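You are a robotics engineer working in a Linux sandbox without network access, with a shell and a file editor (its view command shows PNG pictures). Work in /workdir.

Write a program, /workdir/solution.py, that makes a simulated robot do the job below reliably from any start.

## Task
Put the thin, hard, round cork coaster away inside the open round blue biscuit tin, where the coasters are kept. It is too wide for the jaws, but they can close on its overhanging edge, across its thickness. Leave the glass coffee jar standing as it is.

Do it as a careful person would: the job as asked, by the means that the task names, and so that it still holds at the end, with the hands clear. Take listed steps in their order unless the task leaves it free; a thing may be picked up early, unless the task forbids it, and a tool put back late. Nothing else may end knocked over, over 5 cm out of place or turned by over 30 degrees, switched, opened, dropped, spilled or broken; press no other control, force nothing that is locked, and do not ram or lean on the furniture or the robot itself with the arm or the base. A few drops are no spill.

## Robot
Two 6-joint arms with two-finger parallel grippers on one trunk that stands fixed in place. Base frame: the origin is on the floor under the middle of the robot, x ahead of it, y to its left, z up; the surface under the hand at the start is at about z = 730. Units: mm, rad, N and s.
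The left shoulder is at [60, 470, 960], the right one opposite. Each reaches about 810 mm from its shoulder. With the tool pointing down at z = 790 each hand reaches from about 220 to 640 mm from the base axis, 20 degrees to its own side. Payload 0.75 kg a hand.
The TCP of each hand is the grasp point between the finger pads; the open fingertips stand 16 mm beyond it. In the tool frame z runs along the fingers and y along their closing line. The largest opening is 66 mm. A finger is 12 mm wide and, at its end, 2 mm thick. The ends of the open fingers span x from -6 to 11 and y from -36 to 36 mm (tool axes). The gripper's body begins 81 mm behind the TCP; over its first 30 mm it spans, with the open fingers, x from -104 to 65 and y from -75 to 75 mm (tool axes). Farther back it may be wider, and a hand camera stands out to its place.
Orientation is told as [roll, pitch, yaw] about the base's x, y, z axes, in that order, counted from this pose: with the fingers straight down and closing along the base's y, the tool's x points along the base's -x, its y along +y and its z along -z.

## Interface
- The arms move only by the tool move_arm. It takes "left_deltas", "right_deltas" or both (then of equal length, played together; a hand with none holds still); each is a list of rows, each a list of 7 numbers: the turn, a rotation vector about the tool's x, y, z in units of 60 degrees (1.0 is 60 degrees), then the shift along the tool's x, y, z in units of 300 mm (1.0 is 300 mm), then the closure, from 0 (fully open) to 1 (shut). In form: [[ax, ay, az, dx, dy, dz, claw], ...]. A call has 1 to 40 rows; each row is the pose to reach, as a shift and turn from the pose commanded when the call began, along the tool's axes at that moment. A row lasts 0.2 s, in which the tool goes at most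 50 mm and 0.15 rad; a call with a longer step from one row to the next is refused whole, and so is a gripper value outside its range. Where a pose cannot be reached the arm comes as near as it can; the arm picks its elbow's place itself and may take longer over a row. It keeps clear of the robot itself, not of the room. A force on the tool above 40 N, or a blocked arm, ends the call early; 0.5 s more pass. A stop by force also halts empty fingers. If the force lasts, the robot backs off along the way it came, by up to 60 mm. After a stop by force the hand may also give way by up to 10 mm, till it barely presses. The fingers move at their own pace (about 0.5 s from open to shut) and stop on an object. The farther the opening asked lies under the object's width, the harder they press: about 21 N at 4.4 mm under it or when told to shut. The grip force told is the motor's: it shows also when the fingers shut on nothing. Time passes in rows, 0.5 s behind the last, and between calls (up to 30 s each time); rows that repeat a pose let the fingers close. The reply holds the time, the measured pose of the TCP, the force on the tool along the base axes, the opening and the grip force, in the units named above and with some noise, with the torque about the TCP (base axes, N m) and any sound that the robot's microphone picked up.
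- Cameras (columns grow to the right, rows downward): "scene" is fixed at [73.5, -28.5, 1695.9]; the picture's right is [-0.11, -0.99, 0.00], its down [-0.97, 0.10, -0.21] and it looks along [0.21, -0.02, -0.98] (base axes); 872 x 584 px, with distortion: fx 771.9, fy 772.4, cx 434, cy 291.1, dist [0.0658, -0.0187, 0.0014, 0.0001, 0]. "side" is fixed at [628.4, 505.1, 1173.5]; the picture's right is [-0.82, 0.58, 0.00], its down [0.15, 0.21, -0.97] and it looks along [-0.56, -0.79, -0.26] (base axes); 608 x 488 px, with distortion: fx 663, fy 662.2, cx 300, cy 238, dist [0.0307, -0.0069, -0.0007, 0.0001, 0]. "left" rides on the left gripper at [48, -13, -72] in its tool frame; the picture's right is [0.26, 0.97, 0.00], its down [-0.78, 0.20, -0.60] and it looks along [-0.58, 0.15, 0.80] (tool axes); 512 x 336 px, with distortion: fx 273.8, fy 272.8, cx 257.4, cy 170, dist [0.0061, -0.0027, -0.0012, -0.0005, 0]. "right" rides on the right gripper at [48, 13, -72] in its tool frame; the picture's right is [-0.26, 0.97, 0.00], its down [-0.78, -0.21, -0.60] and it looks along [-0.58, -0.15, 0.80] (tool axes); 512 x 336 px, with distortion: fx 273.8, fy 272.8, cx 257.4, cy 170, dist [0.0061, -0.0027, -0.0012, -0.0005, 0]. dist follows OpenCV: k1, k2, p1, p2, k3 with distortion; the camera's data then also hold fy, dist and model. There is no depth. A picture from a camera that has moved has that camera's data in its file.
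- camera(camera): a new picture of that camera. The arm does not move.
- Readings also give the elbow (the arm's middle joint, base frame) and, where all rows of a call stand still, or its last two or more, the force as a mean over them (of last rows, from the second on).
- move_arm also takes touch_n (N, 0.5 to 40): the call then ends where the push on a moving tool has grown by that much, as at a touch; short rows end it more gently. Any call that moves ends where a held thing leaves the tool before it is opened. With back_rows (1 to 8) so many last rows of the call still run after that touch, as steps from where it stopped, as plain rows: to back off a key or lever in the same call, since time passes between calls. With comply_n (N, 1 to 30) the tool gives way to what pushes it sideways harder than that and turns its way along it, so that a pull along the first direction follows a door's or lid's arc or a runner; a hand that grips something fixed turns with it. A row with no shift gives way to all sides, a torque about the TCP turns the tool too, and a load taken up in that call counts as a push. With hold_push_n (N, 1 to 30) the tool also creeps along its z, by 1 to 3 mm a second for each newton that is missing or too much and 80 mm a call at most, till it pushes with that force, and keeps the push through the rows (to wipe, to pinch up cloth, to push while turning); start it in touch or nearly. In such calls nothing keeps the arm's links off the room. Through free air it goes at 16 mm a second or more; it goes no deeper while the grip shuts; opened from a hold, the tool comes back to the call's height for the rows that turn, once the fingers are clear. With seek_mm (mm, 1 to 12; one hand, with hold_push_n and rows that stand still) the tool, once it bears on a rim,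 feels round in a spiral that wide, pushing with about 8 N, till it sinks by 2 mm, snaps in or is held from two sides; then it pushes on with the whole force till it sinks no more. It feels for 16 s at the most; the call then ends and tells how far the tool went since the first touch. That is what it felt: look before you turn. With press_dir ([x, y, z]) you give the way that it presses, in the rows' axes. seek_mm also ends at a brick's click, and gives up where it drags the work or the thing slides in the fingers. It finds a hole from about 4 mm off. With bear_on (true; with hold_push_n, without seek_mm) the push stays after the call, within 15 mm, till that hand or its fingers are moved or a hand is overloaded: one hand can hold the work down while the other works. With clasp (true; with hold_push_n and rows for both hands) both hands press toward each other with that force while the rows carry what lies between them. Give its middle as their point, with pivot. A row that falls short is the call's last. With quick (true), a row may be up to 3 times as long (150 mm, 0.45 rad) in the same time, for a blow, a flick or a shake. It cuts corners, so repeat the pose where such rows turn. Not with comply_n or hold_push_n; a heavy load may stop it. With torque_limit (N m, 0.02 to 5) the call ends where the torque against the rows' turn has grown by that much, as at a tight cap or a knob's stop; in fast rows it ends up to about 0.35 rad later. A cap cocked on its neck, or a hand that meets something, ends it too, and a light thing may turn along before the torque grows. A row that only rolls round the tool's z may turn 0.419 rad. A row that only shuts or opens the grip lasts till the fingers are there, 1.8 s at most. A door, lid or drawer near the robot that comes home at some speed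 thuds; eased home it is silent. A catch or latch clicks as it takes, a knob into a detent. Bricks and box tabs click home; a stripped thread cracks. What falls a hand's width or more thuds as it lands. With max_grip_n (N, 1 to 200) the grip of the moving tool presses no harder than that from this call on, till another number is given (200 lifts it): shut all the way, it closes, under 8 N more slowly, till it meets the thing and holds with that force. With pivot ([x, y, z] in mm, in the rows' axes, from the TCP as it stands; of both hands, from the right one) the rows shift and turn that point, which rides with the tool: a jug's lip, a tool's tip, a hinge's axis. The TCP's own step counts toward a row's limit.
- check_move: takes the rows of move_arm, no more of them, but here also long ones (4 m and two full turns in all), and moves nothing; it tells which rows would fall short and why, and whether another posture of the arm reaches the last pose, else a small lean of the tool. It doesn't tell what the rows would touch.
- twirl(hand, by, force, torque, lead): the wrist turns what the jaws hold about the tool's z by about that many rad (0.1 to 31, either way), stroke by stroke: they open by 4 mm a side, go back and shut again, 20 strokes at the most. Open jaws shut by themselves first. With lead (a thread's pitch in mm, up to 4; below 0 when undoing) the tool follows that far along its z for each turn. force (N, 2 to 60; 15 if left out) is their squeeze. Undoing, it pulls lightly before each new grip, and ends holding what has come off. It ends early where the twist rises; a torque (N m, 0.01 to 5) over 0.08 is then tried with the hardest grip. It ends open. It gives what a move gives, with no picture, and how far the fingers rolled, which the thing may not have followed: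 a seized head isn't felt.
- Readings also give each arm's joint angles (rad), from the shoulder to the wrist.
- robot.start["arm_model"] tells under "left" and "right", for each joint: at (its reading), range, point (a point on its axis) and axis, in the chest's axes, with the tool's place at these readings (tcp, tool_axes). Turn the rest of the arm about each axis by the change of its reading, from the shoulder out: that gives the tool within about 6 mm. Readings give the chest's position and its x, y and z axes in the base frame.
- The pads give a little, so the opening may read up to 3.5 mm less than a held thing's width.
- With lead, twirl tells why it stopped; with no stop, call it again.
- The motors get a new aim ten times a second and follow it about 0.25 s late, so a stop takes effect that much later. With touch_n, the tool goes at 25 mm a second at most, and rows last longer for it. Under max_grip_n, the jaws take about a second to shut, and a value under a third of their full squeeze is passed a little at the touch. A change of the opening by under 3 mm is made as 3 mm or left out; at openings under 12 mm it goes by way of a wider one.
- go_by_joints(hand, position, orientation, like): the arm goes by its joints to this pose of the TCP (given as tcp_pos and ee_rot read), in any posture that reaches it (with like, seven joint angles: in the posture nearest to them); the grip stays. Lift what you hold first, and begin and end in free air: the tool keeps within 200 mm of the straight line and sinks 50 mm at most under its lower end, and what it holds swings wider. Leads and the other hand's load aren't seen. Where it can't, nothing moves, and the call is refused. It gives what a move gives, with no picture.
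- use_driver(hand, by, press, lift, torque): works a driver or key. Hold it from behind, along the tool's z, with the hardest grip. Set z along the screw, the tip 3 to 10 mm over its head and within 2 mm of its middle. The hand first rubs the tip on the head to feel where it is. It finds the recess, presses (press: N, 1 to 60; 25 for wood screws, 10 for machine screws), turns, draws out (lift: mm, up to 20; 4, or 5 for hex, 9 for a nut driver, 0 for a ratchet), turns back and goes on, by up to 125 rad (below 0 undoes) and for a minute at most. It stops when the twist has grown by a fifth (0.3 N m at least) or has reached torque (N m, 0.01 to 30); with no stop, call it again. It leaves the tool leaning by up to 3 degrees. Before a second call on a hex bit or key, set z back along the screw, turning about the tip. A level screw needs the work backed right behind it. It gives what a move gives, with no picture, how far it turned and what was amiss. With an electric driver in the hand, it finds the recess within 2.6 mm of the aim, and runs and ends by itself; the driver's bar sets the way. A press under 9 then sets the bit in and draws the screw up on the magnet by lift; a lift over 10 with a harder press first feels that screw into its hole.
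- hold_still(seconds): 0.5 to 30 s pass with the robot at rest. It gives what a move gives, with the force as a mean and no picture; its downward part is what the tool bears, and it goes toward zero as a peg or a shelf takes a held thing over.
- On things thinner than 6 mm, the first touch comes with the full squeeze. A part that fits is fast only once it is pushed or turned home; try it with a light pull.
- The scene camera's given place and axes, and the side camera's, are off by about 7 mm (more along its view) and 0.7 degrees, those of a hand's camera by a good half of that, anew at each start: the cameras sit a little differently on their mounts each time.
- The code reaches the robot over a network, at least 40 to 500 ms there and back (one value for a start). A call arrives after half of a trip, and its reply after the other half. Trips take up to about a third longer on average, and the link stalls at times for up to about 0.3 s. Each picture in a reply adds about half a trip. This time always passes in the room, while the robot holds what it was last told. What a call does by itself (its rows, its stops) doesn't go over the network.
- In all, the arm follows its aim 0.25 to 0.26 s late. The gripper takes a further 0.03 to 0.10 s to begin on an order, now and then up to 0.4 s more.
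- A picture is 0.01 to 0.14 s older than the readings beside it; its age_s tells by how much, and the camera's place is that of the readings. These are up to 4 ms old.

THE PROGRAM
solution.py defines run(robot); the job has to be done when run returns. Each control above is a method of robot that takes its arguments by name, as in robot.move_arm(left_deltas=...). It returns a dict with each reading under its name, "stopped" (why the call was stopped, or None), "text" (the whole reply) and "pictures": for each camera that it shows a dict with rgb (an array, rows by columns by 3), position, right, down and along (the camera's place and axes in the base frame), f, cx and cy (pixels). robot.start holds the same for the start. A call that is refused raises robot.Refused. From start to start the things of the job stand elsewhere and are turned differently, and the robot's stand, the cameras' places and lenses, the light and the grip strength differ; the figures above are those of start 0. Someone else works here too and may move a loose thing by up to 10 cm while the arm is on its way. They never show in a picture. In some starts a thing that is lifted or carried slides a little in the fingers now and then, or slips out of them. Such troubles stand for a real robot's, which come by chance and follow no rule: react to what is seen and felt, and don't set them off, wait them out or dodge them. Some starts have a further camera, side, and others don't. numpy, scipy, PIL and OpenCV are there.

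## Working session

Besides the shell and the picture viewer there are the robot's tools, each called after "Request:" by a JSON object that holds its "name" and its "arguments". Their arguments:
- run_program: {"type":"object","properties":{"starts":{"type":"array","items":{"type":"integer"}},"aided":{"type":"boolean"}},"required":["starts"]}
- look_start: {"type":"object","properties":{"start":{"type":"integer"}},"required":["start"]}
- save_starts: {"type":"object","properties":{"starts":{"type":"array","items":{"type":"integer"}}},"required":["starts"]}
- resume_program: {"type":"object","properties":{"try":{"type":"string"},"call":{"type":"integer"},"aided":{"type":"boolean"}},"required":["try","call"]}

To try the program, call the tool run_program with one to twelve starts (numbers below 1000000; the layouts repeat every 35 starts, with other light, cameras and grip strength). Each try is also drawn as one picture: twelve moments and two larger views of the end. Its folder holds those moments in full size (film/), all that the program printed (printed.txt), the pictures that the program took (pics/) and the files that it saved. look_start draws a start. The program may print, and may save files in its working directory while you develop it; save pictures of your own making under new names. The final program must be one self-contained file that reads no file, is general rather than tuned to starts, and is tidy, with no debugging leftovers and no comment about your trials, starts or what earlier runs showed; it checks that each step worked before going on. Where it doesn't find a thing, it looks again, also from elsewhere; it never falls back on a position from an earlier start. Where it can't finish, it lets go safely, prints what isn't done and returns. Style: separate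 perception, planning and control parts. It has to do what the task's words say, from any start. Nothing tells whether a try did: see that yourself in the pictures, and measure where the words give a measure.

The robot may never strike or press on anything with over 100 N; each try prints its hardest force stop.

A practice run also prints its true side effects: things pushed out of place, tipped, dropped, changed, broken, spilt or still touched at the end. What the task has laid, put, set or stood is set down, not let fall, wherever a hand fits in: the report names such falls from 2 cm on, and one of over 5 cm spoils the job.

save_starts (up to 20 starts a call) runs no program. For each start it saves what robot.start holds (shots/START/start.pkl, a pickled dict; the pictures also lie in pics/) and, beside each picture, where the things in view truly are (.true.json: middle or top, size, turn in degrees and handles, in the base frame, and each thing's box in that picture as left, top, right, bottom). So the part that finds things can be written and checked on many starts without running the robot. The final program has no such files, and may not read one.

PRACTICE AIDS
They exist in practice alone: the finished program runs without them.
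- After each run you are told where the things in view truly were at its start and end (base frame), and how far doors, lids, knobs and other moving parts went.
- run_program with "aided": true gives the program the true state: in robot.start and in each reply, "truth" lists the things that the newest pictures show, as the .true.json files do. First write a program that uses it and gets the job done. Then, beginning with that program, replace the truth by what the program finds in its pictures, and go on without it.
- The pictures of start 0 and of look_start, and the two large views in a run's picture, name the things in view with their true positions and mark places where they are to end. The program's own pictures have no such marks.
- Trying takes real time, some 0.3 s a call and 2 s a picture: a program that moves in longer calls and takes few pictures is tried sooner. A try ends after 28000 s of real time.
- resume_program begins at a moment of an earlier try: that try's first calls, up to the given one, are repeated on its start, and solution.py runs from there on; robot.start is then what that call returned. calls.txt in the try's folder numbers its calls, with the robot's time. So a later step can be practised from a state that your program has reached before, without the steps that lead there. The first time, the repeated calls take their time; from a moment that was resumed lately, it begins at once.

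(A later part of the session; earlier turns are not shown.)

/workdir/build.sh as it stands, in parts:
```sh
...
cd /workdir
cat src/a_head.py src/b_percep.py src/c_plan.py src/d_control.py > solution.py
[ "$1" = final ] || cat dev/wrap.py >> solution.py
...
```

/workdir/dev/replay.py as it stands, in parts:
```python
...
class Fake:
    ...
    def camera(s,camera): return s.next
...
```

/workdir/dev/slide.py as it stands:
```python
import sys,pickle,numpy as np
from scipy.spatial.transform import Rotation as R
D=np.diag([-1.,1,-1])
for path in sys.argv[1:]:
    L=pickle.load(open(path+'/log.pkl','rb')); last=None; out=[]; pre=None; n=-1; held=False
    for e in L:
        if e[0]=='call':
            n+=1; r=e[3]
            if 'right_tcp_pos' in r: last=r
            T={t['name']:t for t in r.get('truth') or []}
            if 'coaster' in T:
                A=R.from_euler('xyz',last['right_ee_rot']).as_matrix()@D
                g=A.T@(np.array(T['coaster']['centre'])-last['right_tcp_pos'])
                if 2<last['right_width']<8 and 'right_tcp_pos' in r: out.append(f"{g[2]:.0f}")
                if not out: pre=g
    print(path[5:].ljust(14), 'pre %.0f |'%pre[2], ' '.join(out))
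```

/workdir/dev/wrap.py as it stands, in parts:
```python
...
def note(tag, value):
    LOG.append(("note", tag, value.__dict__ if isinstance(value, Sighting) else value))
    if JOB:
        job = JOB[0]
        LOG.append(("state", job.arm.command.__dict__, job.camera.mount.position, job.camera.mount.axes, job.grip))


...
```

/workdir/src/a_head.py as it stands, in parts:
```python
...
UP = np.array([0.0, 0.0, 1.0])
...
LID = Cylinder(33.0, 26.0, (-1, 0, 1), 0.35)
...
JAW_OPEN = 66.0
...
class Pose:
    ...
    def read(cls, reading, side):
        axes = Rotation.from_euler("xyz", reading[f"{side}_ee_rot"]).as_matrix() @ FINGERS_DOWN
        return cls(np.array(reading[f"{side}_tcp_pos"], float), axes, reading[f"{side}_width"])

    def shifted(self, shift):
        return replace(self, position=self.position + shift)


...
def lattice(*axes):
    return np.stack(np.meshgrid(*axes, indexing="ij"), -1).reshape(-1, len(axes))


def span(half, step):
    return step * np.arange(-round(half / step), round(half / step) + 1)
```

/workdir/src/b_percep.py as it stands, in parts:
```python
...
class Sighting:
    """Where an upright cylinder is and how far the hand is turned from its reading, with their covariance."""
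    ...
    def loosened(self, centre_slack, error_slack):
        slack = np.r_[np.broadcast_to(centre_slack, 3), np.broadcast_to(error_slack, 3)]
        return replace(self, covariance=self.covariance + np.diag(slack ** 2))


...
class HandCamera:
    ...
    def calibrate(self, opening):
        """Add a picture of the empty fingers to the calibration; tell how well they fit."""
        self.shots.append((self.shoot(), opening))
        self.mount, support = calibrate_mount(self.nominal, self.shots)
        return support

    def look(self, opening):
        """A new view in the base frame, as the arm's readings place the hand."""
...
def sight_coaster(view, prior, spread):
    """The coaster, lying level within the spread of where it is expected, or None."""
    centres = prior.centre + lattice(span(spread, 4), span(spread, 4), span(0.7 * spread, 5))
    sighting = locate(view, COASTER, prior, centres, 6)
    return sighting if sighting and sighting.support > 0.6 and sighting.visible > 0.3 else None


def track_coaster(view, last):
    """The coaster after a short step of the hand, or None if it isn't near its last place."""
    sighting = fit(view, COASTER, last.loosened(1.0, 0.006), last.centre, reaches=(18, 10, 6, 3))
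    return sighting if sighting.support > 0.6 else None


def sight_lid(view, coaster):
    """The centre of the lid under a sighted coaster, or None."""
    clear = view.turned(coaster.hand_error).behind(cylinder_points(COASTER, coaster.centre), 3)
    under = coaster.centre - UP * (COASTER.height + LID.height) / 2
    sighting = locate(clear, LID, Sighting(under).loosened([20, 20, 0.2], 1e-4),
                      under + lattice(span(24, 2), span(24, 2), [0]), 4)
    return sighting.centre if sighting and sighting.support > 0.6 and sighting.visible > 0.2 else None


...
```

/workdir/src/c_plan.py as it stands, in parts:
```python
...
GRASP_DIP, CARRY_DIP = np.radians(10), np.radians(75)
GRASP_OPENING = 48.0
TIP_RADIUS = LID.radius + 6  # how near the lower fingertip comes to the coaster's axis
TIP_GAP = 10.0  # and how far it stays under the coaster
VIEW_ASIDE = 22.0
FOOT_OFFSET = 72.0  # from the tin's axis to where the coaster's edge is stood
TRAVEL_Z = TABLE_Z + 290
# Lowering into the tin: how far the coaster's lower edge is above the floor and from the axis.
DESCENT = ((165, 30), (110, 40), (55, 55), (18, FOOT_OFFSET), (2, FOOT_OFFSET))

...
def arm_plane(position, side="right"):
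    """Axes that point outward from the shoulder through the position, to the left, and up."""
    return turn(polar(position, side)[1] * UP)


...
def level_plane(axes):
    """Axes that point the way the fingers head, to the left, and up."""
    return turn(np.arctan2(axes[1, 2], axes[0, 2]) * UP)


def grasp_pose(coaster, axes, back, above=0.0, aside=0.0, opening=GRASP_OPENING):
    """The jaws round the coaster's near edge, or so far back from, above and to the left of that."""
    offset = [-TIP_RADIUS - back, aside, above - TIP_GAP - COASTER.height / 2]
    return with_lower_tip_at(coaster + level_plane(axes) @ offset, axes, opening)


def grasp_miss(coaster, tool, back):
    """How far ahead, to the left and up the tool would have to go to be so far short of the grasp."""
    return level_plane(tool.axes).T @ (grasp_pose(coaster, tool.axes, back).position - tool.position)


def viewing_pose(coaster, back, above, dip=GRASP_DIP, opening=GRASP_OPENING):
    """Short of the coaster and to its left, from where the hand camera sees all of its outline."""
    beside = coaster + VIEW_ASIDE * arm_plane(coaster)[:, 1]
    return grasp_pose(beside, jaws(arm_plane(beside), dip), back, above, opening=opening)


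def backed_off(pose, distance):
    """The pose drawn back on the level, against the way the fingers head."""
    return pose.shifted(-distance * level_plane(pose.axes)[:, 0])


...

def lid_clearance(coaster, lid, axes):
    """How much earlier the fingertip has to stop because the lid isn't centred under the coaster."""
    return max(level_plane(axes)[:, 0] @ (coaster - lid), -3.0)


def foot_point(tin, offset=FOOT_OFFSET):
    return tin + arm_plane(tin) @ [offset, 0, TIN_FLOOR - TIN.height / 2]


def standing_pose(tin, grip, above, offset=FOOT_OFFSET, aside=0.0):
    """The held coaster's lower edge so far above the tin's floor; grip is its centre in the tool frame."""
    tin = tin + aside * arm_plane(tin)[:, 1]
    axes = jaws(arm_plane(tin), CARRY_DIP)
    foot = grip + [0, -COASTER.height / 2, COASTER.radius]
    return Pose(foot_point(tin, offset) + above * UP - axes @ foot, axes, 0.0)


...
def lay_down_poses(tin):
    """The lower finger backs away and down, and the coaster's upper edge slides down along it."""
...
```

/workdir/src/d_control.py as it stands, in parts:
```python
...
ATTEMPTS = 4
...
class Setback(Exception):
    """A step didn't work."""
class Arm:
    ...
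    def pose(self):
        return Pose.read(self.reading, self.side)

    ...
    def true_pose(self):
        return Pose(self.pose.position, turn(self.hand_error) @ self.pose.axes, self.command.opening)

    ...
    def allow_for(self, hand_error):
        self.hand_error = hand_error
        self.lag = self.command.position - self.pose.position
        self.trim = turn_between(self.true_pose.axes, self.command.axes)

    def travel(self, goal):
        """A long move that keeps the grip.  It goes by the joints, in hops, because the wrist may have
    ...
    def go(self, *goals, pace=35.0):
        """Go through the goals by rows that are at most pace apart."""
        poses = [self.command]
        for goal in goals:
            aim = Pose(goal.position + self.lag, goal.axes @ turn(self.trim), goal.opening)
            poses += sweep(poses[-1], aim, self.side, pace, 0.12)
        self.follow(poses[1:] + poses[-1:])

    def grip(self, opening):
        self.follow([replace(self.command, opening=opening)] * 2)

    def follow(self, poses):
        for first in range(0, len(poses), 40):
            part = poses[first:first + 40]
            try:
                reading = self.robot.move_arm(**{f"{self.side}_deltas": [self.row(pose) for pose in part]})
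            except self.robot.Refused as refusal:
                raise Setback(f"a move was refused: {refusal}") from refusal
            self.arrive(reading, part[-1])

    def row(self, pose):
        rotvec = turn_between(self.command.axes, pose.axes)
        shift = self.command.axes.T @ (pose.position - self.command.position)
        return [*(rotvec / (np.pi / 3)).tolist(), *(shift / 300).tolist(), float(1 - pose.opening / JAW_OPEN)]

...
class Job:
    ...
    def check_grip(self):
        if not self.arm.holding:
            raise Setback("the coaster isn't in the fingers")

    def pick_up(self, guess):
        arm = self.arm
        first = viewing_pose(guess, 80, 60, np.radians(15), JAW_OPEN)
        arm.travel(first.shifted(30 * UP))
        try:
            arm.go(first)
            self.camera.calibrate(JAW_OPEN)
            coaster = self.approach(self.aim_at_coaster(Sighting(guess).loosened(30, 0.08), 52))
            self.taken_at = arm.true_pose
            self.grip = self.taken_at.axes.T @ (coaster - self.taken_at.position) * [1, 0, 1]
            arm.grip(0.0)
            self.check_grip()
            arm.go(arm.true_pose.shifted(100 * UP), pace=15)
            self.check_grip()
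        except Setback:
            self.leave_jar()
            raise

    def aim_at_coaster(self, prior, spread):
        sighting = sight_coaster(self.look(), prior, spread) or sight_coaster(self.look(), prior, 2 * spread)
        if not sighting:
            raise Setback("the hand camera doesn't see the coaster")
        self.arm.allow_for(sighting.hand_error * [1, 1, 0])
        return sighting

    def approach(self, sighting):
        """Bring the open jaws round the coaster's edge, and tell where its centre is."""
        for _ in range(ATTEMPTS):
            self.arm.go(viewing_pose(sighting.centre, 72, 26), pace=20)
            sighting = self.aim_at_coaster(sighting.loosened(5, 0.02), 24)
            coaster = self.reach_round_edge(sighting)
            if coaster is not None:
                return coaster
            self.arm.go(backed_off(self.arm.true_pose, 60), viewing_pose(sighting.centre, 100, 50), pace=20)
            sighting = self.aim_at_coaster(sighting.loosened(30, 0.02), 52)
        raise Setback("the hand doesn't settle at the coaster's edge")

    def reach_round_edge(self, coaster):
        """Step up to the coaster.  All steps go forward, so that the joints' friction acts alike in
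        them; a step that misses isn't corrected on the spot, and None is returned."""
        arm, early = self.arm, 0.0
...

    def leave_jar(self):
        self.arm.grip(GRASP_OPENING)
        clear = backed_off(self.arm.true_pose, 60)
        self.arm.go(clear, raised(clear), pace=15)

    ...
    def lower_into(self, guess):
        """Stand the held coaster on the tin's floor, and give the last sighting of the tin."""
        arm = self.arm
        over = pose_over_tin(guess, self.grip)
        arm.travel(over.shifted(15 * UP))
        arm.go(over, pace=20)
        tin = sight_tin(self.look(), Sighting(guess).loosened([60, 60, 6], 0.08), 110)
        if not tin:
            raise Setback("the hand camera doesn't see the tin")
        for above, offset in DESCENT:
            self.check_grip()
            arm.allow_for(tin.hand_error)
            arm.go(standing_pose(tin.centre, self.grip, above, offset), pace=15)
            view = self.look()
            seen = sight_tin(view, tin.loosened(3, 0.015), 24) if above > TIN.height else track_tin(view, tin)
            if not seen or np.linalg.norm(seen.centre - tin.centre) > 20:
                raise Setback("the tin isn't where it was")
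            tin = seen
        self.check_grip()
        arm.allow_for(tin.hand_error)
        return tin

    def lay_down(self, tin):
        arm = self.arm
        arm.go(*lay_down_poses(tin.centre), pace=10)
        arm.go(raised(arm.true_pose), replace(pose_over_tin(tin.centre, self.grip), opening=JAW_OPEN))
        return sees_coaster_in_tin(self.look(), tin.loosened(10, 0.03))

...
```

Request:
{"name": "run_program", "arguments": {"starts": [100,101,102,103,105,106,107,108,109,110,111,112], "aided": true}}

```text
start 100: the program ran to its end; ended at 52 s after 43 calls; force stops 0; side effects: none; picture: runs/019_start100/film.png
truly, at the start (base frame, mm): coaster middle [278.0, 80.0, 899.0], turned -90.0 degrees; biscuit tin middle [311.0, -255.0, 772.0], turned 61.0 degrees; lid middle [278.0, 80.0, 883.0], turned -90.0 degrees; coffee jar middle [278.0, 80.0, 811.0], turned -90.0 degrees; kettle switch middle [604.0, -296.0, 929.0], turned to -0.0 degrees (shut 0.0, open 14.0); cup middle [492.0, -17.0, 767.0], turned -86.0 degrees; saucer middle [491.0, 0.0, 741.0], turned -90.0 degrees; kettle lid middle [618.0, -205.0, 924.0], turned to -0.0 degrees (shut 0.0, open 82.0); silver sachet middle [537.0, 148.0, 733.0]; electric kettle middle [613.0, -240.0, 831.0], turned -99.0 degrees; matt spoon middle [725.0, -2.0, 805.0], turned -35.0 degrees; wooden cutlery holder middle [716.0, 10.0, 776.0], turned -91.0 degrees; matt spoon middle [728.0, 5.0, 802.0], turned -41.0 degrees; matt fork middle [733.0, -4.0, 806.0], turned -51.0 degrees
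truly, at the end (base frame, mm): coaster middle [336.0, -238.0, 737.0], turned -117.0 degrees; biscuit tin middle [311.0, -255.0, 772.0], turned 61.0 degrees; lid middle [278.0, 80.0, 883.0], turned -90.0 degrees; kettle switch middle [604.0, -296.0, 929.0], turned to -0.0 degrees (shut 0.0, open 14.0); coffee jar middle [278.0, 80.0, 811.0], turned -90.0 degrees; car leaflet middle [559.0, -752.0, 729.0], its own corners [[696.0, -633.0, 729.0], [401.0, -662.0, 729.0], [421.0, -871.0, 729.0], [717.0, -842.0, 730.0]], 100% lying open
truly, parts that move: kettle switch turns from 0 (shut) to 14 (open) degrees: -0 at the start, -0 to -0 on the way, -0 at the end; kettle lid turns from 0 (shut) to 82 (open) degrees: -0 at the start, -0 to -0 on the way, -0 at the end
The coaster is in the tin.

start 101: the program ran to its end; ended at 68 s after 43 calls; force stops 0; side effects: none; picture: runs/019_start101/film.png
truly, at the start (base frame, mm): coaster middle [350.0, 80.0, 899.0], turned -90.0 degrees; biscuit tin middle [282.0, -241.0, 772.0], turned 63.0 degrees; lid middle [350.0, 80.0, 883.0], turned -90.0 degrees; coffee jar middle [350.0, 80.0, 811.0], turned -90.0 degrees; kettle switch middle [676.0, -296.0, 929.0], turned to -0.0 degrees (shut 0.0, open 14.0); cup middle [564.0, -17.0, 767.0], turned -86.0 degrees; saucer middle [563.0, 0.0, 741.0], turned -90.0 degrees; kettle lid middle [690.0, -206.0, 924.0], turned to -0.0 degrees (shut 0.0, open 82.0); silver sachet middle [537.0, 248.0, 733.0]; electric kettle middle [685.0, -240.0, 831.0], turned -99.0 degrees
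truly, at the end (base frame, mm): coaster middle [302.0, -218.0, 737.0], turned -105.0 degrees; biscuit tin middle [282.0, -241.0, 772.0], turned 63.0 degrees; lid middle [350.0, 80.0, 883.0], turned -90.0 degrees; car leaflet middle [559.0, -652.0, 729.0], its own corners [[696.0, -533.0, 729.0], [401.0, -562.0, 729.0], [422.0, -771.0, 729.0], [717.0, -742.0, 730.0]], 100% lying open; coffee jar middle [350.0, 80.0, 811.0], turned -90.0 degrees; silver sachet middle [537.0, 248.0, 733.0]
truly, parts that move: kettle switch turns from 0 (shut) to 14 (open) degrees: -0 at the start, -0 to -0 on the way, -0 at the end; kettle lid turns from 0 (shut) to 82 (open) degrees: -0 at the start, -0 to -0 on the way, -0 at the end
The coaster is in the tin.

start 102: the program ran to its end; ended at 58 s after 35 calls; force stops 0; side effects: coaster was dropped, not set down; coaster was let fall 18 cm into its place; picture: runs/019_start102/film.png
truly, at the start (base frame, mm): coaster middle [350.0, 40.0, 899.0], turned -90.0 degrees; biscuit tin middle [429.0, -359.0, 772.0], turned 105.0 degrees; lid middle [350.0, 40.0, 883.0], turned -90.0 degrees; coffee jar middle [350.0, 40.0, 811.0], turned -90.0 degrees; kettle switch middle [676.0, -336.0, 929.0], turned to -0.0 degrees (shut 0.0, open 14.0); kettle lid middle [690.0, -246.0, 924.0], turned to -0.0 degrees (shut 0.0, open 82.0); cup middle [564.0, -57.0, 767.0], turned -86.0 degrees; saucer middle [563.0, -40.0, 741.0], turned -90.0 degrees; electric kettle middle [685.0, -280.0, 831.0], turned -99.0 degrees; silver sachet middle [537.0, 198.0, 733.0]
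truly, at the end (base frame, mm): coaster middle [410.0, -371.0, 737.0], turned -135.0 degrees; biscuit tin middle [429.0, -359.0, 772.0], turned 105.0 degrees; car leaflet middle [559.0, -702.0, 729.0], its own corners [[696.0, -583.0, 729.0], [401.0, -612.0, 729.0], [422.0, -821.0, 729.0], [717.0, -792.0, 730.0]], 100% lying open; lid middle [350.0, 40.0, 883.0], turned -90.0 degrees; kettle switch middle [676.0, -336.0, 929.0], turned to -0.0 degrees (shut 0.0, open 14.0)
truly, parts that move: kettle switch turns from 0 (shut) to 14 (open) degrees: -0 at the start, -0 to -0 on the way, -0 at the end; kettle lid turns from 0 (shut) to 82 (open) degrees: -0 at the start, -0 to -0 on the way, -0 at the end
Trying again, as the coaster isn't in the fingers.
The coaster is in the tin.

start 103: the program ran to its end; ended at 62 s after 43 calls; force stops 0; side effects: none; picture: runs/019_start103/film.png
truly, at the start (base frame, mm): coaster middle [257.0, 180.0, 899.0], turned -90.0 degrees; biscuit tin middle [294.0, -145.0, 772.0], turned -48.0 degrees; lid middle [257.0, 180.0, 883.0], turned -90.0 degrees; coffee jar middle [257.0, 180.0, 811.0], turned -90.0 degrees; kettle switch middle [583.0, -196.0, 929.0], turned to -0.0 degrees (shut 0.0, open 14.0); kettle lid middle [597.0, -105.0, 924.0], turned to -0.0 degrees (shut 0.0, open 82.0); cup middle [471.0, 83.0, 767.0], turned -86.0 degrees; saucer middle [470.0, 100.0, 741.0], turned -90.0 degrees; electric kettle middle [592.0, -140.0, 831.0], turned -99.0 degrees
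truly, at the end (base frame, mm): coaster middle [307.0, -118.0, 737.0], turned -113.0 degrees; biscuit tin middle [294.0, -145.0, 772.0], turned -48.0 degrees; lid middle [257.0, 180.0, 883.0], turned -90.0 degrees; coffee jar middle [257.0, 180.0, 811.0], turned -90.0 degrees; car leaflet middle [609.0, -652.0, 729.0], its own corners [[746.0, -533.0, 729.0], [451.0, -562.0, 729.0], [472.0, -771.0, 729.0], [767.0, -742.0, 730.0]], 100% lying open
truly, parts that move: kettle switch turns from 0 (shut) to 14 (open) degrees: -0 at the start, -0 to -0 on the way, -0 at the end; kettle lid turns from 0 (shut) to 82 (open) degrees: -0 at the start, -0 to -0 on the way, -0 at the end
The coaster is in the tin.

start 105: the program ran to its end; ended at 56 s after 42 calls; force stops 0; side effects: none; picture: runs/019_start105/film.png
truly, at the start (base frame, mm): coaster middle [350.0, 68.0, 899.0], turned -90.0 degrees; biscuit tin middle [291.0, -194.0, 772.0], turned -85.0 degrees; lid middle [350.0, 68.0, 883.0], turned -90.0 degrees; coffee jar middle [350.0, 68.0, 811.0], turned -90.0 degrees; kettle switch middle [676.0, -308.0, 929.0], turned to -0.0 degrees (shut 0.0, open 14.0); kettle lid middle [690.0, -218.0, 924.0], turned to -0.0 degrees (shut 0.0, open 82.0); cup middle [564.0, -29.0, 767.0], turned -86.0 degrees; saucer middle [563.0, -12.0, 741.0], turned -90.0 degrees; electric kettle middle [685.0, -252.0, 831.0], turned -99.0 degrees
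truly, at the end (base frame, mm): coaster middle [310.0, -169.0, 737.0], turned -97.0 degrees; biscuit tin middle [291.0, -194.0, 772.0], turned -85.0 degrees; lid middle [350.0, 68.0, 883.0], turned -90.0 degrees; car leaflet middle [559.0, -652.0, 729.0], its own corners [[696.0, -533.0, 729.0], [401.0, -562.0, 729.0], [422.0, -771.0, 729.0], [717.0, -742.0, 730.0]], 100% lying open; silver sachet middle [537.0, 248.0, 733.0]; coffee jar middle [350.0, 68.0, 811.0], turned -90.0 degrees
truly, parts that move: kettle switch turns from 0 (shut) to 14 (open) degrees: -0 at the start, -0 to -0 on the way, -0 at the end; kettle lid turns from 0 (shut) to 82 (open) degrees: -0 at the start, -0 to -0 on the way, -0 at the end
The coaster is in the tin.

start 106: the program ran to its end; ended at 54 s after 42 calls; force stops 0; side effects: none; picture: runs/019_start106/film.png
truly, at the start (base frame, mm): coaster middle [270.0, 130.0, 899.0], turned -90.0 degrees; biscuit tin middle [273.0, -87.0, 772.0], turned 152.0 degrees; lid middle [270.0, 130.0, 883.0], turned -90.0 degrees; coffee jar middle [270.0, 130.0, 811.0], turned -90.0 degrees
truly, at the end (base frame, mm): coaster middle [292.0, -62.0, 737.0], turned -104.0 degrees; biscuit tin middle [273.0, -87.0, 772.0], turned 152.0 degrees; lid middle [270.0, 130.0, 883.0], turned -90.0 degrees; coffee jar middle [270.0, 130.0, 811.0], turned -90.0 degrees; car leaflet middle [559.0, -702.0, 729.0], its own corners [[696.0, -583.0, 729.0], [401.0, -612.0, 729.0], [422.0, -821.0, 729.0], [717.0, -792.0, 730.0]], 100% lying open; kettle switch middle [596.0, -246.0, 929.0], turned to -0.0 degrees (shut 0.0, open 14.0)
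truly, parts that move: kettle switch turns from 0 (shut) to 14 (open) degrees: -0 at the start, -0 to -0 on the way, -0 at the end; kettle lid turns from 0 (shut) to 82 (open) degrees: -0 at the start, -0 to -0 on the way, -0 at the end
The coaster is in the tin.

start 107: the program ran to its end; ended at 58 s after 39 calls; force stops 0; side effects: coaster was dropped, not set down; coaster was let fall 8 cm into its place; picture: runs/019_start107/film.png
truly, at the start (base frame, mm): coaster middle [350.0, 45.0, 899.0], turned -90.0 degrees; biscuit tin middle [326.0, -353.0, 772.0], turned 46.0 degrees; lid middle [350.0, 45.0, 883.0], turned -90.0 degrees; coffee jar middle [350.0, 45.0, 811.0], turned -90.0 degrees; cup middle [564.0, -52.0, 767.0], turned -86.0 degrees; saucer middle [563.0, -35.0, 741.0], turned -90.0 degrees; kettle switch middle [676.0, -331.0, 929.0], turned to -0.0 degrees (shut 0.0, open 14.0); kettle lid middle [690.0, -240.0, 924.0], turned to -0.0 degrees (shut 0.0, open 82.0); silver sachet middle [537.0, 248.0, 733.0]
truly, at the end (base frame, mm): coaster middle [336.0, -339.0, 737.0], turned -138.0 degrees; biscuit tin middle [326.0, -353.0, 772.0], turned 46.0 degrees; car leaflet middle [559.0, -652.0, 729.0], its own corners [[696.0, -533.0, 729.0], [401.0, -562.0, 729.0], [422.0, -771.0, 729.0], [717.0, -742.0, 730.0]], 100% lying open; lid middle [350.0, 45.0, 883.0], turned -90.0 degrees; kettle switch middle [676.0, -331.0, 929.0], turned to -0.0 degrees (shut 0.0, open 14.0); silver sachet middle [537.0, 248.0, 733.0]
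truly, parts that move: kettle switch turns from 0 (shut) to 14 (open) degrees: -0 at the start, -0 to -0 on the way, -0 at the end; kettle lid turns from 0 (shut) to 82 (open) degrees: -0 at the start, -0 to -0 on the way, -0 at the end
Trying again, as the coaster isn't in the fingers.
The coaster is in the tin.

start 108: the program ran to its end; ended at 52 s after 43 calls; force stops 0; side effects: none; picture: runs/019_start108/film.png
truly, at the start (base frame, mm): coaster middle [450.0, 134.0, 899.0], turned -90.0 degrees; biscuit tin middle [383.0, -148.0, 772.0], turned 159.0 degrees; lid middle [450.0, 134.0, 883.0], turned -90.0 degrees; coffee jar middle [450.0, 134.0, 811.0], turned -90.0 degrees
truly, at the end (base frame, mm): coaster middle [404.0, -124.0, 737.0], turned -108.0 degrees; biscuit tin middle [383.0, -148.0, 772.0], turned 159.0 degrees; lid middle [450.0, 134.0, 883.0], turned -90.0 degrees; coffee jar middle [450.0, 134.0, 811.0], turned -90.0 degrees; orange sachet middle [560.0, -750.0, 732.0]
truly, parts that move: kettle lid turns from 0 (shut) to 82 (open) degrees: -0 at the start, -0 to -0 on the way, -0 at the end; kettle switch turns from 0 (shut) to 14 (open) degrees: -0 at the start, -0 to -0 on the way, -0 at the end
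The coaster is in the tin.

start 109: the program ran to its end; ended at 55 s after 43 calls; force stops 0; side effects: none; picture: runs/019_start109/film.png
truly, at the start (base frame, mm): coaster middle [350.0, 0.0, 899.0], turned -90.0 degrees; biscuit tin middle [296.0, -301.0, 772.0], turned -75.0 degrees; lid middle [350.0, 0.0, 883.0], turned -90.0 degrees; coffee jar middle [350.0, 0.0, 811.0], turned -90.0 degrees; kettle switch middle [676.0, -376.0, 929.0], turned to -0.0 degrees (shut 0.0, open 14.0); kettle lid middle [690.0, -285.0, 924.0], turned to -0.0 degrees (shut 0.0, open 82.0); cup middle [564.0, -97.0, 767.0], turned -86.0 degrees; saucer middle [563.0, -80.0, 741.0], turned -90.0 degrees; electric kettle middle [685.0, -320.0, 831.0], turned -99.0 degrees
truly, at the end (base frame, mm): coaster middle [317.0, -281.0, 737.0], turned -117.0 degrees; biscuit tin middle [296.0, -301.0, 772.0], turned -75.0 degrees; car leaflet middle [559.0, -652.0, 729.0], its own corners [[696.0, -533.0, 729.0], [401.0, -562.0, 729.0], [422.0, -771.0, 729.0], [717.0, -742.0, 730.0]], 100% lying open; silver sachet middle [537.0, 248.0, 733.0]
truly, parts that move: kettle switch turns from 0 (shut) to 14 (open) degrees: -0 at the start, -0 to -0 on the way, -0 at the end; kettle lid turns from 0 (shut) to 82 (open) degrees: -0 at the start, -0 to -0 on the way, -0 at the end
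The coaster is in the tin.

start 110: the program ran to its end; ended at 53 s after 43 calls; force stops 0; side effects: none; picture: runs/019_start110/film.png
truly, at the start (base frame, mm): coaster middle [400.0, 94.0, 899.0], turned -90.0 degrees; biscuit tin middle [332.0, -305.0, 772.0], turned 107.0 degrees; lid middle [400.0, 94.0, 883.0], turned -90.0 degrees; coffee jar middle [400.0, 94.0, 811.0], turned -90.0 degrees; cup middle [614.0, -3.0, 767.0], turned -86.0 degrees; saucer middle [613.0, 14.0, 741.0], turned -90.0 degrees; silver sachet middle [587.0, 248.0, 733.0]; kettle lid middle [740.0, -191.0, 924.0], turned to -0.0 degrees (shut 0.0, open 82.0)
truly, at the end (base frame, mm): coaster middle [356.0, -287.0, 737.0], turned -123.0 degrees; biscuit tin middle [332.0, -305.0, 772.0], turned 107.0 degrees; lid middle [400.0, 94.0, 883.0], turned -90.0 degrees; coffee jar middle [400.0, 94.0, 811.0], turned -90.0 degrees; car leaflet middle [609.0, -652.0, 729.0], its own corners [[746.0, -533.0, 729.0], [451.0, -562.0, 729.0], [472.0, -771.0, 729.0], [767.0, -742.0, 730.0]], 100% lying open
truly, parts that move: kettle lid turns from 0 (shut) to 82 (open) degrees: -0 at the start, -0 to -0 on the way, -0 at the end; kettle switch turns from 0 (shut) to 14 (open) degrees: -0 at the start, -0 to -0 on the way, -0 at the end
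The coaster is in the tin.

start 111: the program ran to its end; ended at 66 s after 42 calls; force stops 0; side effects: none; picture: runs/019_start111/film.png
truly, at the start (base frame, mm): coaster middle [350.0, -42.0, 899.0], turned -90.0 degrees; biscuit tin middle [382.0, -424.0, 772.0], turned 34.0 degrees; lid middle [350.0, -42.0, 883.0], turned -90.0 degrees; coffee jar middle [350.0, -42.0, 811.0], turned -90.0 degrees; cup middle [564.0, -139.0, 767.0], turned -86.0 degrees; saucer middle [563.0, -122.0, 741.0], turned -90.0 degrees; kettle switch middle [676.0, -418.0, 929.0], turned to -0.0 degrees (shut 0.0, open 14.0); kettle lid middle [690.0, -327.0, 924.0], turned to -0.0 degrees (shut 0.0, open 82.0); silver sachet middle [537.0, 198.0, 733.0]
truly, at the end (base frame, mm): coaster middle [411.0, -414.0, 737.0], turned -144.0 degrees; biscuit tin middle [382.0, -424.0, 772.0], turned 34.0 degrees; kettle switch middle [676.0, -418.0, 929.0], turned to -0.0 degrees (shut 0.0, open 14.0); car leaflet middle [559.0, -702.0, 729.0], its own corners [[696.0, -583.0, 729.0], [401.0, -612.0, 729.0], [422.0, -821.0, 729.0], [717.0, -792.0, 730.0]], 100% lying open
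truly, parts that move: kettle switch turns from 0 (shut) to 14 (open) degrees: -0 at the start, -0 to -0 on the way, -0 at the end; kettle lid turns from 0 (shut) to 82 (open) degrees: -0 at the start, -0 to -0 on the way, -0 at the end
The coaster is in the tin.

start 112: the program ran to its end; ended at 52 s after 42 calls; force stops 0; side effects: none; picture: runs/019_start112/film.png
truly, at the start (base frame, mm): coaster middle [400.0, 76.0, 899.0], turned -90.0 degrees; biscuit tin middle [449.0, -282.0, 772.0], turned 73.0 degrees; lid middle [400.0, 76.0, 883.0], turned -90.0 degrees; coffee jar middle [400.0, 76.0, 811.0], turned -90.0 degrees; kettle switch middle [726.0, -300.0, 929.0], turned to -0.0 degrees (shut 0.0, open 14.0); kettle lid middle [740.0, -209.0, 924.0], turned to -0.0 degrees (shut 0.0, open 82.0); cup middle [614.0, -21.0, 767.0], turned -86.0 degrees; saucer middle [613.0, -4.0, 741.0], turned -90.0 degrees
truly, at the end (base frame, mm): coaster middle [477.0, -264.0, 737.0], turned -126.0 degrees; biscuit tin middle [449.0, -282.0, 772.0], turned 73.0 degrees; lid middle [400.0, 76.0, 883.0], turned -90.0 degrees; coffee jar middle [400.0, 76.0, 811.0], turned -90.0 degrees; car leaflet middle [609.0, -702.0, 729.0], its own corners [[746.0, -583.0, 729.0], [451.0, -612.0, 729.0], [472.0, -821.0, 729.0], [767.0, -792.0, 730.0]], 100% lying open
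truly, parts that move: kettle switch turns from 0 (shut) to 14 (open) degrees: -0 at the start, -0 to -0 on the way, -0 at the end; kettle lid turns from 0 (shut) to 82 (open) degrees: -0 at the start, -0 to -0 on the way, -0 at the end
The coaster is in the tin.
```

```bash
cd /workdir && python dev/slide.py runs/019_*; python dev/inhand.py runs/019_* | cut -d' ' -f1-3,14-
```

```text
019_start100   pre 50 | 51 50 51 50 50 51 51 50 52 51 51
019_start101   pre 49 | 50 50 50 50 50 50 50 49 50 50 50
019_start102   pre 51 | 52 52 56 55 62 61 63
019_start103   pre 52 | 53 52 53 53 53 54 54 57 56 61 61
019_start105   pre 50 | 51 52 54 54 54 54 54 54 53 54
019_start106   pre 45 | 45 45 44 46 46 47 46 47 47 47
019_start107   pre 51 | 51 51 54 60 60 63 63 63 63
019_start108   pre 52 | 52 52 52 53 53 53 53 53 52 53 53
019_start109   pre 51 | 51 51 51 51 51 51 51 55 55 55 55
019_start110   pre 51 | 51 53 53 53 51 52 51 52 51 51 51
019_start111   pre 50 | 50 55 54 53 59 58 59 59 59 60 59
019_start112   pre 53 | 53 54 52 51 51 51 51 52 51 52 52
019_start100 calls 43 tinmove 0 min sup c 0.91 t 0.90 []
019_start101 calls 43 2. 50.] tinmove 0 min sup c 0.93 t 0.90 []
019_start102 calls 35 1. 63.] tinmove 0 min sup c 0.84 t 0.98 ['30:stopped in row 4 (right hand): the held thing left the tool;']
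019_start103 calls 43 61.] tinmove 0 min sup c 0.96 t 0.88 []
019_start105 calls 42 54.] tinmove 0 min sup c 0.96 t 0.84 []
019_start106 calls 42 0 min sup c 0.94 t 0.74 []
019_start107 calls 39 2. 63.] tinmove 0 min sup c 0.94 t 0.96 ['34:stopped in row 4 (right hand): the held thing left the tool;']
019_start108 calls 43 tinmove 0 min sup c 0.93 t 0.83 []
019_start109 calls 43 1. 55.] tinmove 0 min sup c 0.94 t 0.89 []
019_start110 calls 43 1. 51.] tinmove 0 min sup c 0.94 t 0.95 []
019_start111 calls 42 tinmove 0 min sup c 0.96 t 0.74 []
019_start112 calls 42 2. 52.] tinmove 0 min sup c 0.91 t 0.89 []
```

```bash
cd /workdir && cp -r src src_v2 && python - <<'EOF'
p='src/c_plan.py'; s=open(p).read()
s=s.replace('''TIP_RADIUS = LID.radius + 6  # how near the lower fingertip comes to the coaster's axis
''','''TIP_RADIUS = LID.radius + 6  # how near the lower fingertip comes to the lid's axis
''')
s=s.replace('''VIEW_ASIDE = 22.0
''','''DRAWN_OUT = 22.0  # how far off the lid's axis the coaster is laid for a deep grip
VIEW_ASIDE = 22.0
''')
s=s.replace('''DESCENT = ((165, 30), (110, 40), (55, 55), (18, FOOT_OFFSET), (2, FOOT_OFFSET))''','''DESCENT = ((165, 30), (100, 45), (45, FOOT_OFFSET - 45 / np.tan(CARRY_DIP)))''')
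i=s.index("def lid_clearance("); j=s.index("def foot_point(")
s=s[:i]+'''def lid_clearance(coaster, lid, axes):
    """How much earlier the fingertip has to stop because the lid isn't centred under the coaster."""
    return level_plane(axes)[:, 0] @ (coaster - lid)


def room_to_draw(coaster, lid, axes):
    """How much nearer to the hand the coaster can lie and still rest safely on the lid."""
    ahead, aside, _ = level_plane(axes).T @ (coaster - lid)
    return ahead + np.sqrt(max(DRAWN_OUT ** 2 - aside ** 2, 0))


'''+s[j:]
open(p,'w').write(s)

p='src/b_percep.py'; s=open(p).read()
s=s.replace("under + lattice(span(24, 2), span(24, 2), [0]), 4)","under + lattice(span(30, 2), span(30, 2), [0]), 4)")
open(p,'w').write(s)

p='src/d_control.py'; s=open(p).read()
i=s.index("    def pick_up("); j=s.index("    def leave_jar(")
s=s[:i]+'''    def pick_up(self, guess):
        arm = self.arm
        first = viewing_pose(guess, 80, 60, np.radians(15), JAW_OPEN)
        arm.travel(first.shifted(30 * UP))
        try:
            arm.go(first)
            self.camera.calibrate(JAW_OPEN)
            coaster, lid = self.approach(self.aim_at_coaster(Sighting(guess).loosened(30, 0.08), 52))
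            for _ in range(ATTEMPTS):
                room = 0 if lid is None else room_to_draw(coaster.centre, lid, arm.true_pose.axes)
                if room < 7:
                    break
                coaster, lid = self.approach(self.draw_out(coaster, room), lid)
            self.pinch(coaster.centre)
            arm.go(arm.true_pose.shifted(100 * UP), pace=20)
            self.check_grip()
        except Setback:
            self.leave_jar()
            raise

    def aim_at_coaster(self, prior, spread):
        sighting = sight_coaster(self.look(), prior, spread) or sight_coaster(self.look(), prior, 2 * spread)
        if not sighting:
            raise Setback("the hand camera doesn't see the coaster")
        self.arm.allow_for(sighting.hand_error * [1, 1, 0])
        return sighting

    def approach(self, coaster, lid=None):
        """Bring the open jaws round the coaster's edge.  Gives the coaster's sighting and the lid's centre."""
        for _ in range(ATTEMPTS):
            self.arm.go(viewing_pose(coaster.centre, 72, 26), pace=20)
            coaster = self.aim_at_coaster(coaster.loosened(5, 0.02), 24)
            reached = self.reach_round_edge(coaster, lid)
            if reached:
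                return reached
            self.step_back(coaster)
            coaster = self.aim_at_coaster(coaster.loosened(30, 0.02), 52)
        raise Setback("the hand doesn't settle at the coaster's edge")

    def reach_round_edge(self, coaster, known_lid):
        """Step up to the coaster.  All steps go forward, so that the joints' friction acts alike in
        them; a step that misses isn't corrected on the spot, and None is returned."""
        arm, lid, early = self.arm, known_lid, 0.0
        arm.go(viewing_pose(coaster.centre, 46, 6), pace=10)
        for back, slack in ((None, None), (20, (6, 14, 5)), (0, (4, 9, 6))):
            if back is not None:
                arm.go(grasp_pose(coaster.centre, arm.true_pose.axes, back + early), pace=10)
            view = self.look()
            coaster = track_coaster(view, coaster)
            if not coaster:
                return None
            arm.allow_for(coaster.hand_error)
            tool = arm.true_pose
            if back is not None and np.any(np.abs(grasp_miss(coaster.centre, tool, back + early)) > slack):
                return None
            if known_lid is None:
                seen = sight_lid(view, coaster)
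                lid = lid if seen is None else seen
            if lid is not None:
                early = lid_clearance(coaster.centre, lid, tool.axes)
        return coaster, lid

    def step_back(self, coaster):
        self.arm.go(backed_off(self.arm.true_pose, 55), viewing_pose(coaster.centre, 100, 50), pace=20)

    def pinch(self, coaster):
        self.taken_at = self.arm.true_pose
        self.grip = self.taken_at.axes.T @ (coaster - self.taken_at.position) * [1, 0, 1]
        self.arm.grip(0.0)
        self.check_grip()

    def draw_out(self, coaster, distance):
        """Lay the coaster down so much nearer on the lid, so that more of it overhangs, and step back."""
        arm = self.arm
        self.pinch(coaster.centre)
        start = arm.true_pose
        end = backed_off(start, distance)
        arm.go(start.shifted(36 * UP), backed_off(start, 0.7 * distance).shifted(36 * UP), pace=12)
        note("drawn", level_plane(end.axes).T @ (arm.pose.position - end.position))
        for _ in range(ATTEMPTS):
            arm.allow_for(coaster.hand_error)
            arm.go(end.shifted(3 * UP), pace=12)
            note("drawn", level_plane(end.axes).T @ (arm.pose.position - end.position))
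            if np.all(np.abs(level_plane(end.axes).T @ (arm.pose.position - end.position)) < (4, 6, 10)):
                break
        else:
            raise Setback("the hand doesn't settle over the lid")
        arm.grip(JAW_OPEN)
        coaster = replace(coaster, centre=coaster.centre + end.position - start.position)
        arm.allow_for(coaster.hand_error * [1, 1, 0])
        self.step_back(coaster)
        return coaster

'''+s[j:]
s=s.replace('''            tin = seen
        self.check_grip()
        arm.allow_for(tin.hand_error)
        return tin
''','''            tin = seen
        arm.allow_for(tin.hand_error)
        arm.press(3.0, 20)
        note("touch", arm_plane(tin.centre).T @ (arm.pose.position - standing_pose(tin.centre, self.grip, 0).position))
        self.look()
        return tin
''')
s=s.replace('''        arm.go(*lay_down_poses(tin.centre), pace=10)
''','''        arm.grip(16.0)
        arm.go(*lay_down_poses(tin.centre), pace=10)
''')
s=s.replace('''    def follow(self, poses):''','''    def press(self, force, rows):
        """Creep along the fingers till what they hold bears on something."""
        self.follow([self.command] * rows, hold_push_n=force)
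        self.command = replace(self.command, position=self.pose.position + self.lag)

    def follow(self, poses, **options):''')
s=s.replace('''[self.row(pose) for pose in part]})''','''[self.row(pose) for pose in part]}, **options)''')
open(p,'w').write(s)
EOF
./build.sh
```

```text
(no output)
```

Request:
{"name": "run_program", "arguments": {"starts": [102,107,3], "aided": true}}

```text
start 102: the program ran to its end; ended at 93 s after 55 calls; force stops 0; side effects: none; picture: runs/020_start102/film.png
truly, at the start (base frame, mm): coaster middle [350.0, 40.0, 899.0], turned -90.0 degrees; biscuit tin middle [429.0, -359.0, 772.0], turned 105.0 degrees; lid middle [350.0, 40.0, 883.0], turned -90.0 degrees; coffee jar middle [350.0, 40.0, 811.0], turned -90.0 degrees; kettle switch middle [676.0, -336.0, 929.0], turned to -0.0 degrees (shut 0.0, open 14.0); kettle lid middle [690.0, -246.0, 924.0], turned to -0.0 degrees (shut 0.0, open 82.0); cup middle [564.0, -57.0, 767.0], turned -86.0 degrees; saucer middle [563.0, -40.0, 741.0], turned -90.0 degrees; electric kettle middle [685.0, -280.0, 831.0], turned -99.0 degrees; silver sachet middle [537.0, 198.0, 733.0]
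truly, at the end (base frame, mm): coaster middle [452.0, -349.0, 737.0], turned -137.0 degrees; biscuit tin middle [429.0, -359.0, 772.0], turned 105.0 degrees; car leaflet middle [559.0, -702.0, 729.0], its own corners [[696.0, -583.0, 729.0], [401.0, -612.0, 729.0], [422.0, -821.0, 729.0], [717.0, -792.0, 730.0]], 100% lying open; lid middle [350.0, 40.0, 883.0], turned -90.0 degrees; kettle switch middle [676.0, -336.0, 929.0], turned to -0.0 degrees (shut 0.0, open 14.0)
truly, parts that move: kettle switch turns from 0 (shut) to 14 (open) degrees: -0 at the start, -0 to -0 on the way, -0 at the end; kettle lid turns from 0 (shut) to 82 (open) degrees: -0 at the start, -0 to -0 on the way, -0 at the end
The coaster is in the tin.

start 107: the program ran to its end; ended at 85 s after 55 calls; force stops 0; side effects: none; picture: runs/020_start107/film.png
truly, at the start (base frame, mm): coaster middle [350.0, 45.0, 899.0], turned -90.0 degrees; biscuit tin middle [326.0, -353.0, 772.0], turned 46.0 degrees; lid middle [350.0, 45.0, 883.0], turned -90.0 degrees; coffee jar middle [350.0, 45.0, 811.0], turned -90.0 degrees; cup middle [564.0, -52.0, 767.0], turned -86.0 degrees; saucer middle [563.0, -35.0, 741.0], turned -90.0 degrees; kettle switch middle [676.0, -331.0, 929.0], turned to -0.0 degrees (shut 0.0, open 14.0); kettle lid middle [690.0, -240.0, 924.0], turned to -0.0 degrees (shut 0.0, open 82.0); silver sachet middle [537.0, 248.0, 733.0]
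truly, at the end (base frame, mm): coaster middle [349.0, -341.0, 737.0], turned -128.0 degrees; biscuit tin middle [326.0, -353.0, 772.0], turned 46.0 degrees; car leaflet middle [559.0, -652.0, 729.0], its own corners [[696.0, -533.0, 729.0], [401.0, -562.0, 729.0], [422.0, -771.0, 729.0], [717.0, -742.0, 730.0]], 100% lying open; lid middle [350.0, 45.0, 883.0], turned -90.0 degrees; silver sachet middle [537.0, 248.0, 733.0]; kettle switch middle [676.0, -331.0, 929.0], turned to -0.0 degrees (shut 0.0, open 14.0)
truly, parts that move: kettle switch turns from 0 (shut) to 14 (open) degrees: -0 at the start, -0 to -0 on the way, -0 at the end; kettle lid turns from 0 (shut) to 82 (open) degrees: -0 at the start, -0 to -0 on the way, -0 at the end
The coaster is in the tin.

start 3: the program ran to its end; ended at 81 s after 55 calls; force stops 0; side effects: none; picture: runs/020_start3/film.png
truly, at the start (base frame, mm): coaster middle [450.0, 134.0, 899.0], turned -90.0 degrees; biscuit tin middle [383.0, -148.0, 772.0], turned 159.0 degrees; lid middle [450.0, 134.0, 883.0], turned -90.0 degrees; coffee jar middle [450.0, 134.0, 811.0], turned -90.0 degrees; cup middle [664.0, 37.0, 767.0], turned -86.0 degrees; saucer middle [663.0, 54.0, 741.0], turned -90.0 degrees; kettle switch middle [776.0, -242.0, 929.0], turned to -0.0 degrees (shut 0.0, open 14.0); kettle lid middle [790.0, -152.0, 924.0], turned to -0.0 degrees (shut 0.0, open 82.0); silver sachet middle [637.0, 398.0, 733.0]
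truly, at the end (base frame, mm): coaster middle [400.0, -130.0, 737.0], turned -108.0 degrees; biscuit tin middle [383.0, -148.0, 772.0], turned 159.0 degrees; lid middle [450.0, 134.0, 883.0], turned -90.0 degrees; coffee jar middle [450.0, 134.0, 811.0], turned -90.0 degrees; orange sachet middle [560.0, -750.0, 732.0]
truly, parts that move: kettle switch turns from 0 (shut) to 14 (open) degrees: -0 at the start, -0 to -0 on the way, -0 at the end; kettle lid turns from 0 (shut) to 82 (open) degrees: -0 at the start, -0 to -0 on the way, -0 at the end
The coaster is in the tin.
```

```bash
cd /workdir && python dev/slide.py runs/020_*; SKIP=early,tin python dev/rep.py runs/020_* | cut -c1-130
```

```text
020_start102   pre 52 | 52 52 52 52 30 30 29 29 29 29 29 29 29 29
020_start107   pre 51 | 52 52 51 51 29 36 34 35 35 34 36 36 35 36
020_start3     pre 50 | 50 50 50 29 29 30 30 29 29 29 30 30 30
== runs/020_start102
  4 t  8.5 tcp[ 332. -560. 1057.] w65.9 survey   [-12.   8.  -3.]  [-11.   1.   0.]
 12 t 20.2 tcp[265. -56. 979.] w65.9 coaster  dX[ 21.6 -12.7  -0.6] E[ 0.2 -2.3  1.5] s0.97 v1.00
 14 t 23.9 tcp[294. -68. 937.] w48.0 coaster  dX[ 25.  -14.6  -0.7] E[ 0.3 -1.5  1.1] s0.93 v1.00
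 16 t 26.6 tcp[309. -51. 913.] w48.0 coaster  dX[ 24.5 -14.1  -1.2] E[ 0.4 -1.3  1.3] s0.97 v1.00
 18 t 29.4 tcp[343. -37. 911.] w48.0 coaster  dX[ 21.5 -11.7  -0.9] E[ 0.4 -1.1  3. ] s0.97 v0.79
 18 t 29.4 tcp[343. -37. 911.] w48.0 miss     [0.6 1.2 1. ]  coaster[350.0, 40.0, 899.0] tilt0
 20 t 32.0 tcp[353. -20. 912.] w48.0 coaster  dX[ 20.9 -12.   -1. ] E[ 0.4 -1.3  2.9] s0.99 v0.79
 20 t 32.0 tcp[353. -20. 912.] w48.0 miss     [0.6 2.9 0.1]  coaster[350.0, 40.0, 899.0] tilt0
 22 t 36.6 tcp[346. -28. 934.] w4.8 drawn    [11.4  1.9 21.3]
 23 t 38.2 tcp[342. -37. 934.] w4.8 drawn    [ 0.9  0.9 21.9]
 24 t 39.7 tcp[343. -40. 916.] w4.8 drawn    [-0.8 -0.7  3.8]
 28 t 45.4 tcp[283. -92. 934.] w48.0 coaster  dX[ 20.7 -11.8  -1.3] E[ 0.  -1.5  3.2] s0.84 v1.00
 30 t 48.1 tcp[296. -66. 917.] w48.0 coaster  dX[ 21.5 -12.   -1.1] E[ 0.4 -1.2  2.9] s0.98 v1.00
 32 t 51.2 tcp[340. -35. 913.] w48.0 coaster  dX[ 20.7 -11.8  -0.9] E[ 0.4 -1.2  3.2] s1.00 v0.76
 32 t 51.2 tcp[340. -35. 913.] w48.0 miss     [-0.5 -2.7 -1.5]  coaster[340.0, 19.0, 899.0] tilt0
 34 t 53.5 tcp[352. -19. 911.] w48.0 coaster  dX[ 20.  -11.9  -0.4] E[ 0.1 -1.5  3.4] s0.98 v0.68
 34 t 53.5 tcp[352. -19. 911.] w48.0 miss     [-0.4  1.7  1. ]  coaster[340.0, 19.0, 899.0] tilt0
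 48 t 79.0 tcp[ 478. -346.  822.] w4.8 touch    [-5.5  5.1 13.7]
 53 t 88.9 tcp[ 432. -303.  993.] w65.6 inside   True
== runs/020_start107
  4 t  8.5 tcp[ 332. -559. 1055.] w66.0 survey   [-4. -4.  4.]  [-7. -9.  0.]
 12 t 19.2 tcp[272. -60. 985.] w66.0 coaster  dX[ 23.2 -13.5  -2.4] E[ 0.7 -2.9  0.7] s0.97 v0.95
 14 t 22.2 tcp[297. -65. 936.] w47.9 coaster  dX[ 25.2 -13.9  -2.2] E[ 0.8 -2.5  1.1] s0.94 v1.00
 16 t 24.5 tcp[310. -46. 912.] w47.9 coaster  dX[ 24.4 -13.2  -2.7] E[ 0.7 -2.4  1.6] s0.96 v1.00
 18 t 26.9 tcp[342. -31. 911.] w47.9 coaster  dX[ 22.1 -11.3  -2.5] E[ 0.7 -2.3  3. ] s0.97 v0.80
 18 t 26.9 tcp[342. -31. 911.] w47.9 miss     [ 0.3  0.4 -0.7]  coaster[350.0, 45.0, 899.0] tilt0
 20 t 29.0 tcp[352. -14. 910.] w47.9 coaster  dX[ 21.6 -11.3  -2.4] E[ 0.7 -2.3  3. ] s0.96 v0.81
 20 t 29.0 tcp[352. -14. 910.] w47.9 miss     [0.8 2.1 0.1]  coaster[350.0, 45.0, 899.0] tilt0
 22 t 33.4 tcp[346. -24. 930.] w5.0 drawn    [ 9.9  0.7 19.1]
 23 t 34.9 tcp[344. -32. 934.] w5.0 drawn    [ 1.7 -0.6 23.2]
 24 t 36.2 tcp[343. -34. 914.] w5.0 drawn    [-0.8 -0.8  3.3]
 28 t 41.8 tcp[283. -85. 933.] w47.9 coaster  dX[ 22.3 -10.9  -2.8] E[ 0.7 -2.4  3.2] s0.96 v1.00
 30 t 44.1 tcp[297. -60. 916.] w47.9 coaster  dX[ 21.9 -11.2  -2.6] E[ 0.7 -2.4  3.3] s0.98 v1.00
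 32 t 46.7 tcp[343. -32. 910.] w47.9 coaster  dX[ 22.  -10.8  -2.6] E[ 0.7 -2.3  3.4] s0.98 v0.79
 32 t 46.7 tcp[343. -32. 910.] w47.9 miss     [ 1.  -0.7 -0.3]  coaster[340.0, 24.0, 899.0] tilt0
 34 t 48.8 tcp[355. -15. 907.] w47.9 coaster  dX[ 21.  -11.3  -2.2] E[ 0.4 -2.6  3.5] s0.95 v0.69
 34 t 48.8 tcp[355. -15. 907.] w47.9 miss     [-0.8  3.7  3.2]  coaster[340.0, 24.0, 899.0] tilt0
 48 t 71.6 tcp[ 373. -339.  830.] w5.0 touch    [-5.4  2.2 21.2]
 53 t 80.8 tcp[ 318. -298.  997.] w66.0 inside   True
== runs/020_start3
  4 t  7.0 tcp[ 334. -561. 1054.] w66.0 survey   [ 9. 12. -1.]  [10.  9.  0.]
 12 t 16.9 tcp[378.  48. 977.] w66.0 coaster  dX[-1.8  3.4 -0.1] E[-0.4 -1.4  0.7] s0.98 v1.00
 14 t 19.7 tcp[371.  42. 940.] w48.0 coaster  dX[-1.6  2.9  0.7] E[-0.8 -1.9 -0. ] s0.94 v1.00
 16 t 21.9 tcp[381.  61. 913.] w48.0 coaster  dX[-0.4  2.7  0.5] E[-0.6 -1.7 -0.4] s0.95 v1.00
 18 t 24.2 tcp[412.  78. 912.] w48.0 coaster  dX[-0.7  2.8 -0.2] E[-0.8 -1.6 -0.3] s1.00 v0.83
 18 t 24.2 tcp[412.  78. 912.] w48.0 miss     [ 0.2 -4.3 -0.2]  coaster[450.0, 134.0, 899.0] tilt0
 20 t 26.4 tcp[427.  92. 912.] w48.0 coaster  dX[-1.6  2.4  0.1] E[-0.6 -1.6 -0.4] s0.95 v0.79
 20 t 26.4 tcp[427.  92. 912.] w48.0 miss     [-0.8  2.   0.7]  coaster[450.0, 134.0, 899.0] tilt0
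 22 t 30.5 tcp[421.  81. 925.] w4.8 drawn    [ 9.4 -0.1 12.3]
 23 t 31.9 tcp[417.  73. 922.] w4.8 drawn    [ 0.4 -0.4  9.7]
 27 t 37.1 tcp[357.  18. 955.] w48.0 coaster  dX[-0.3  2.6  0.1] E[-0.7 -1.6 -0.4] s0.88 v1.00
 29 t 39.7 tcp[373.  46. 919.] w48.0 coaster  dX[-0.7  2.9  0.4] E[-0.8 -1.7 -0.3] s0.99 v1.00
 31 t 42.2 tcp[412.  75. 913.] w48.0 coaster  dX[-1.9  2.6  0.4] E[-0.6 -1.7 -0.1] s0.96 v0.84
 31 t 42.2 tcp[412.  75. 913.] w48.0 miss     [-0.9 -2.2 -0.4]  coaster[439.0, 115.0, 899.0] tilt0
 33 t 44.2 tcp[426.  93. 912.] w48.0 coaster  dX[-1.3  2.2  0.1] E[-0.7 -1.7 -0.3] s0.90 v0.70
 33 t 44.2 tcp[426.  93. 912.] w48.0 miss     [-1.7 -0.5 -0.1]  coaster[439.0, 115.0, 899.0] tilt0
 47 t 66.2 tcp[ 424. -117.  812.] w4.8 touch    [-6.9 -1.1  4.4]
 52 t 75.9 tcp[362. -93. 989.] w66.0 inside   True
```

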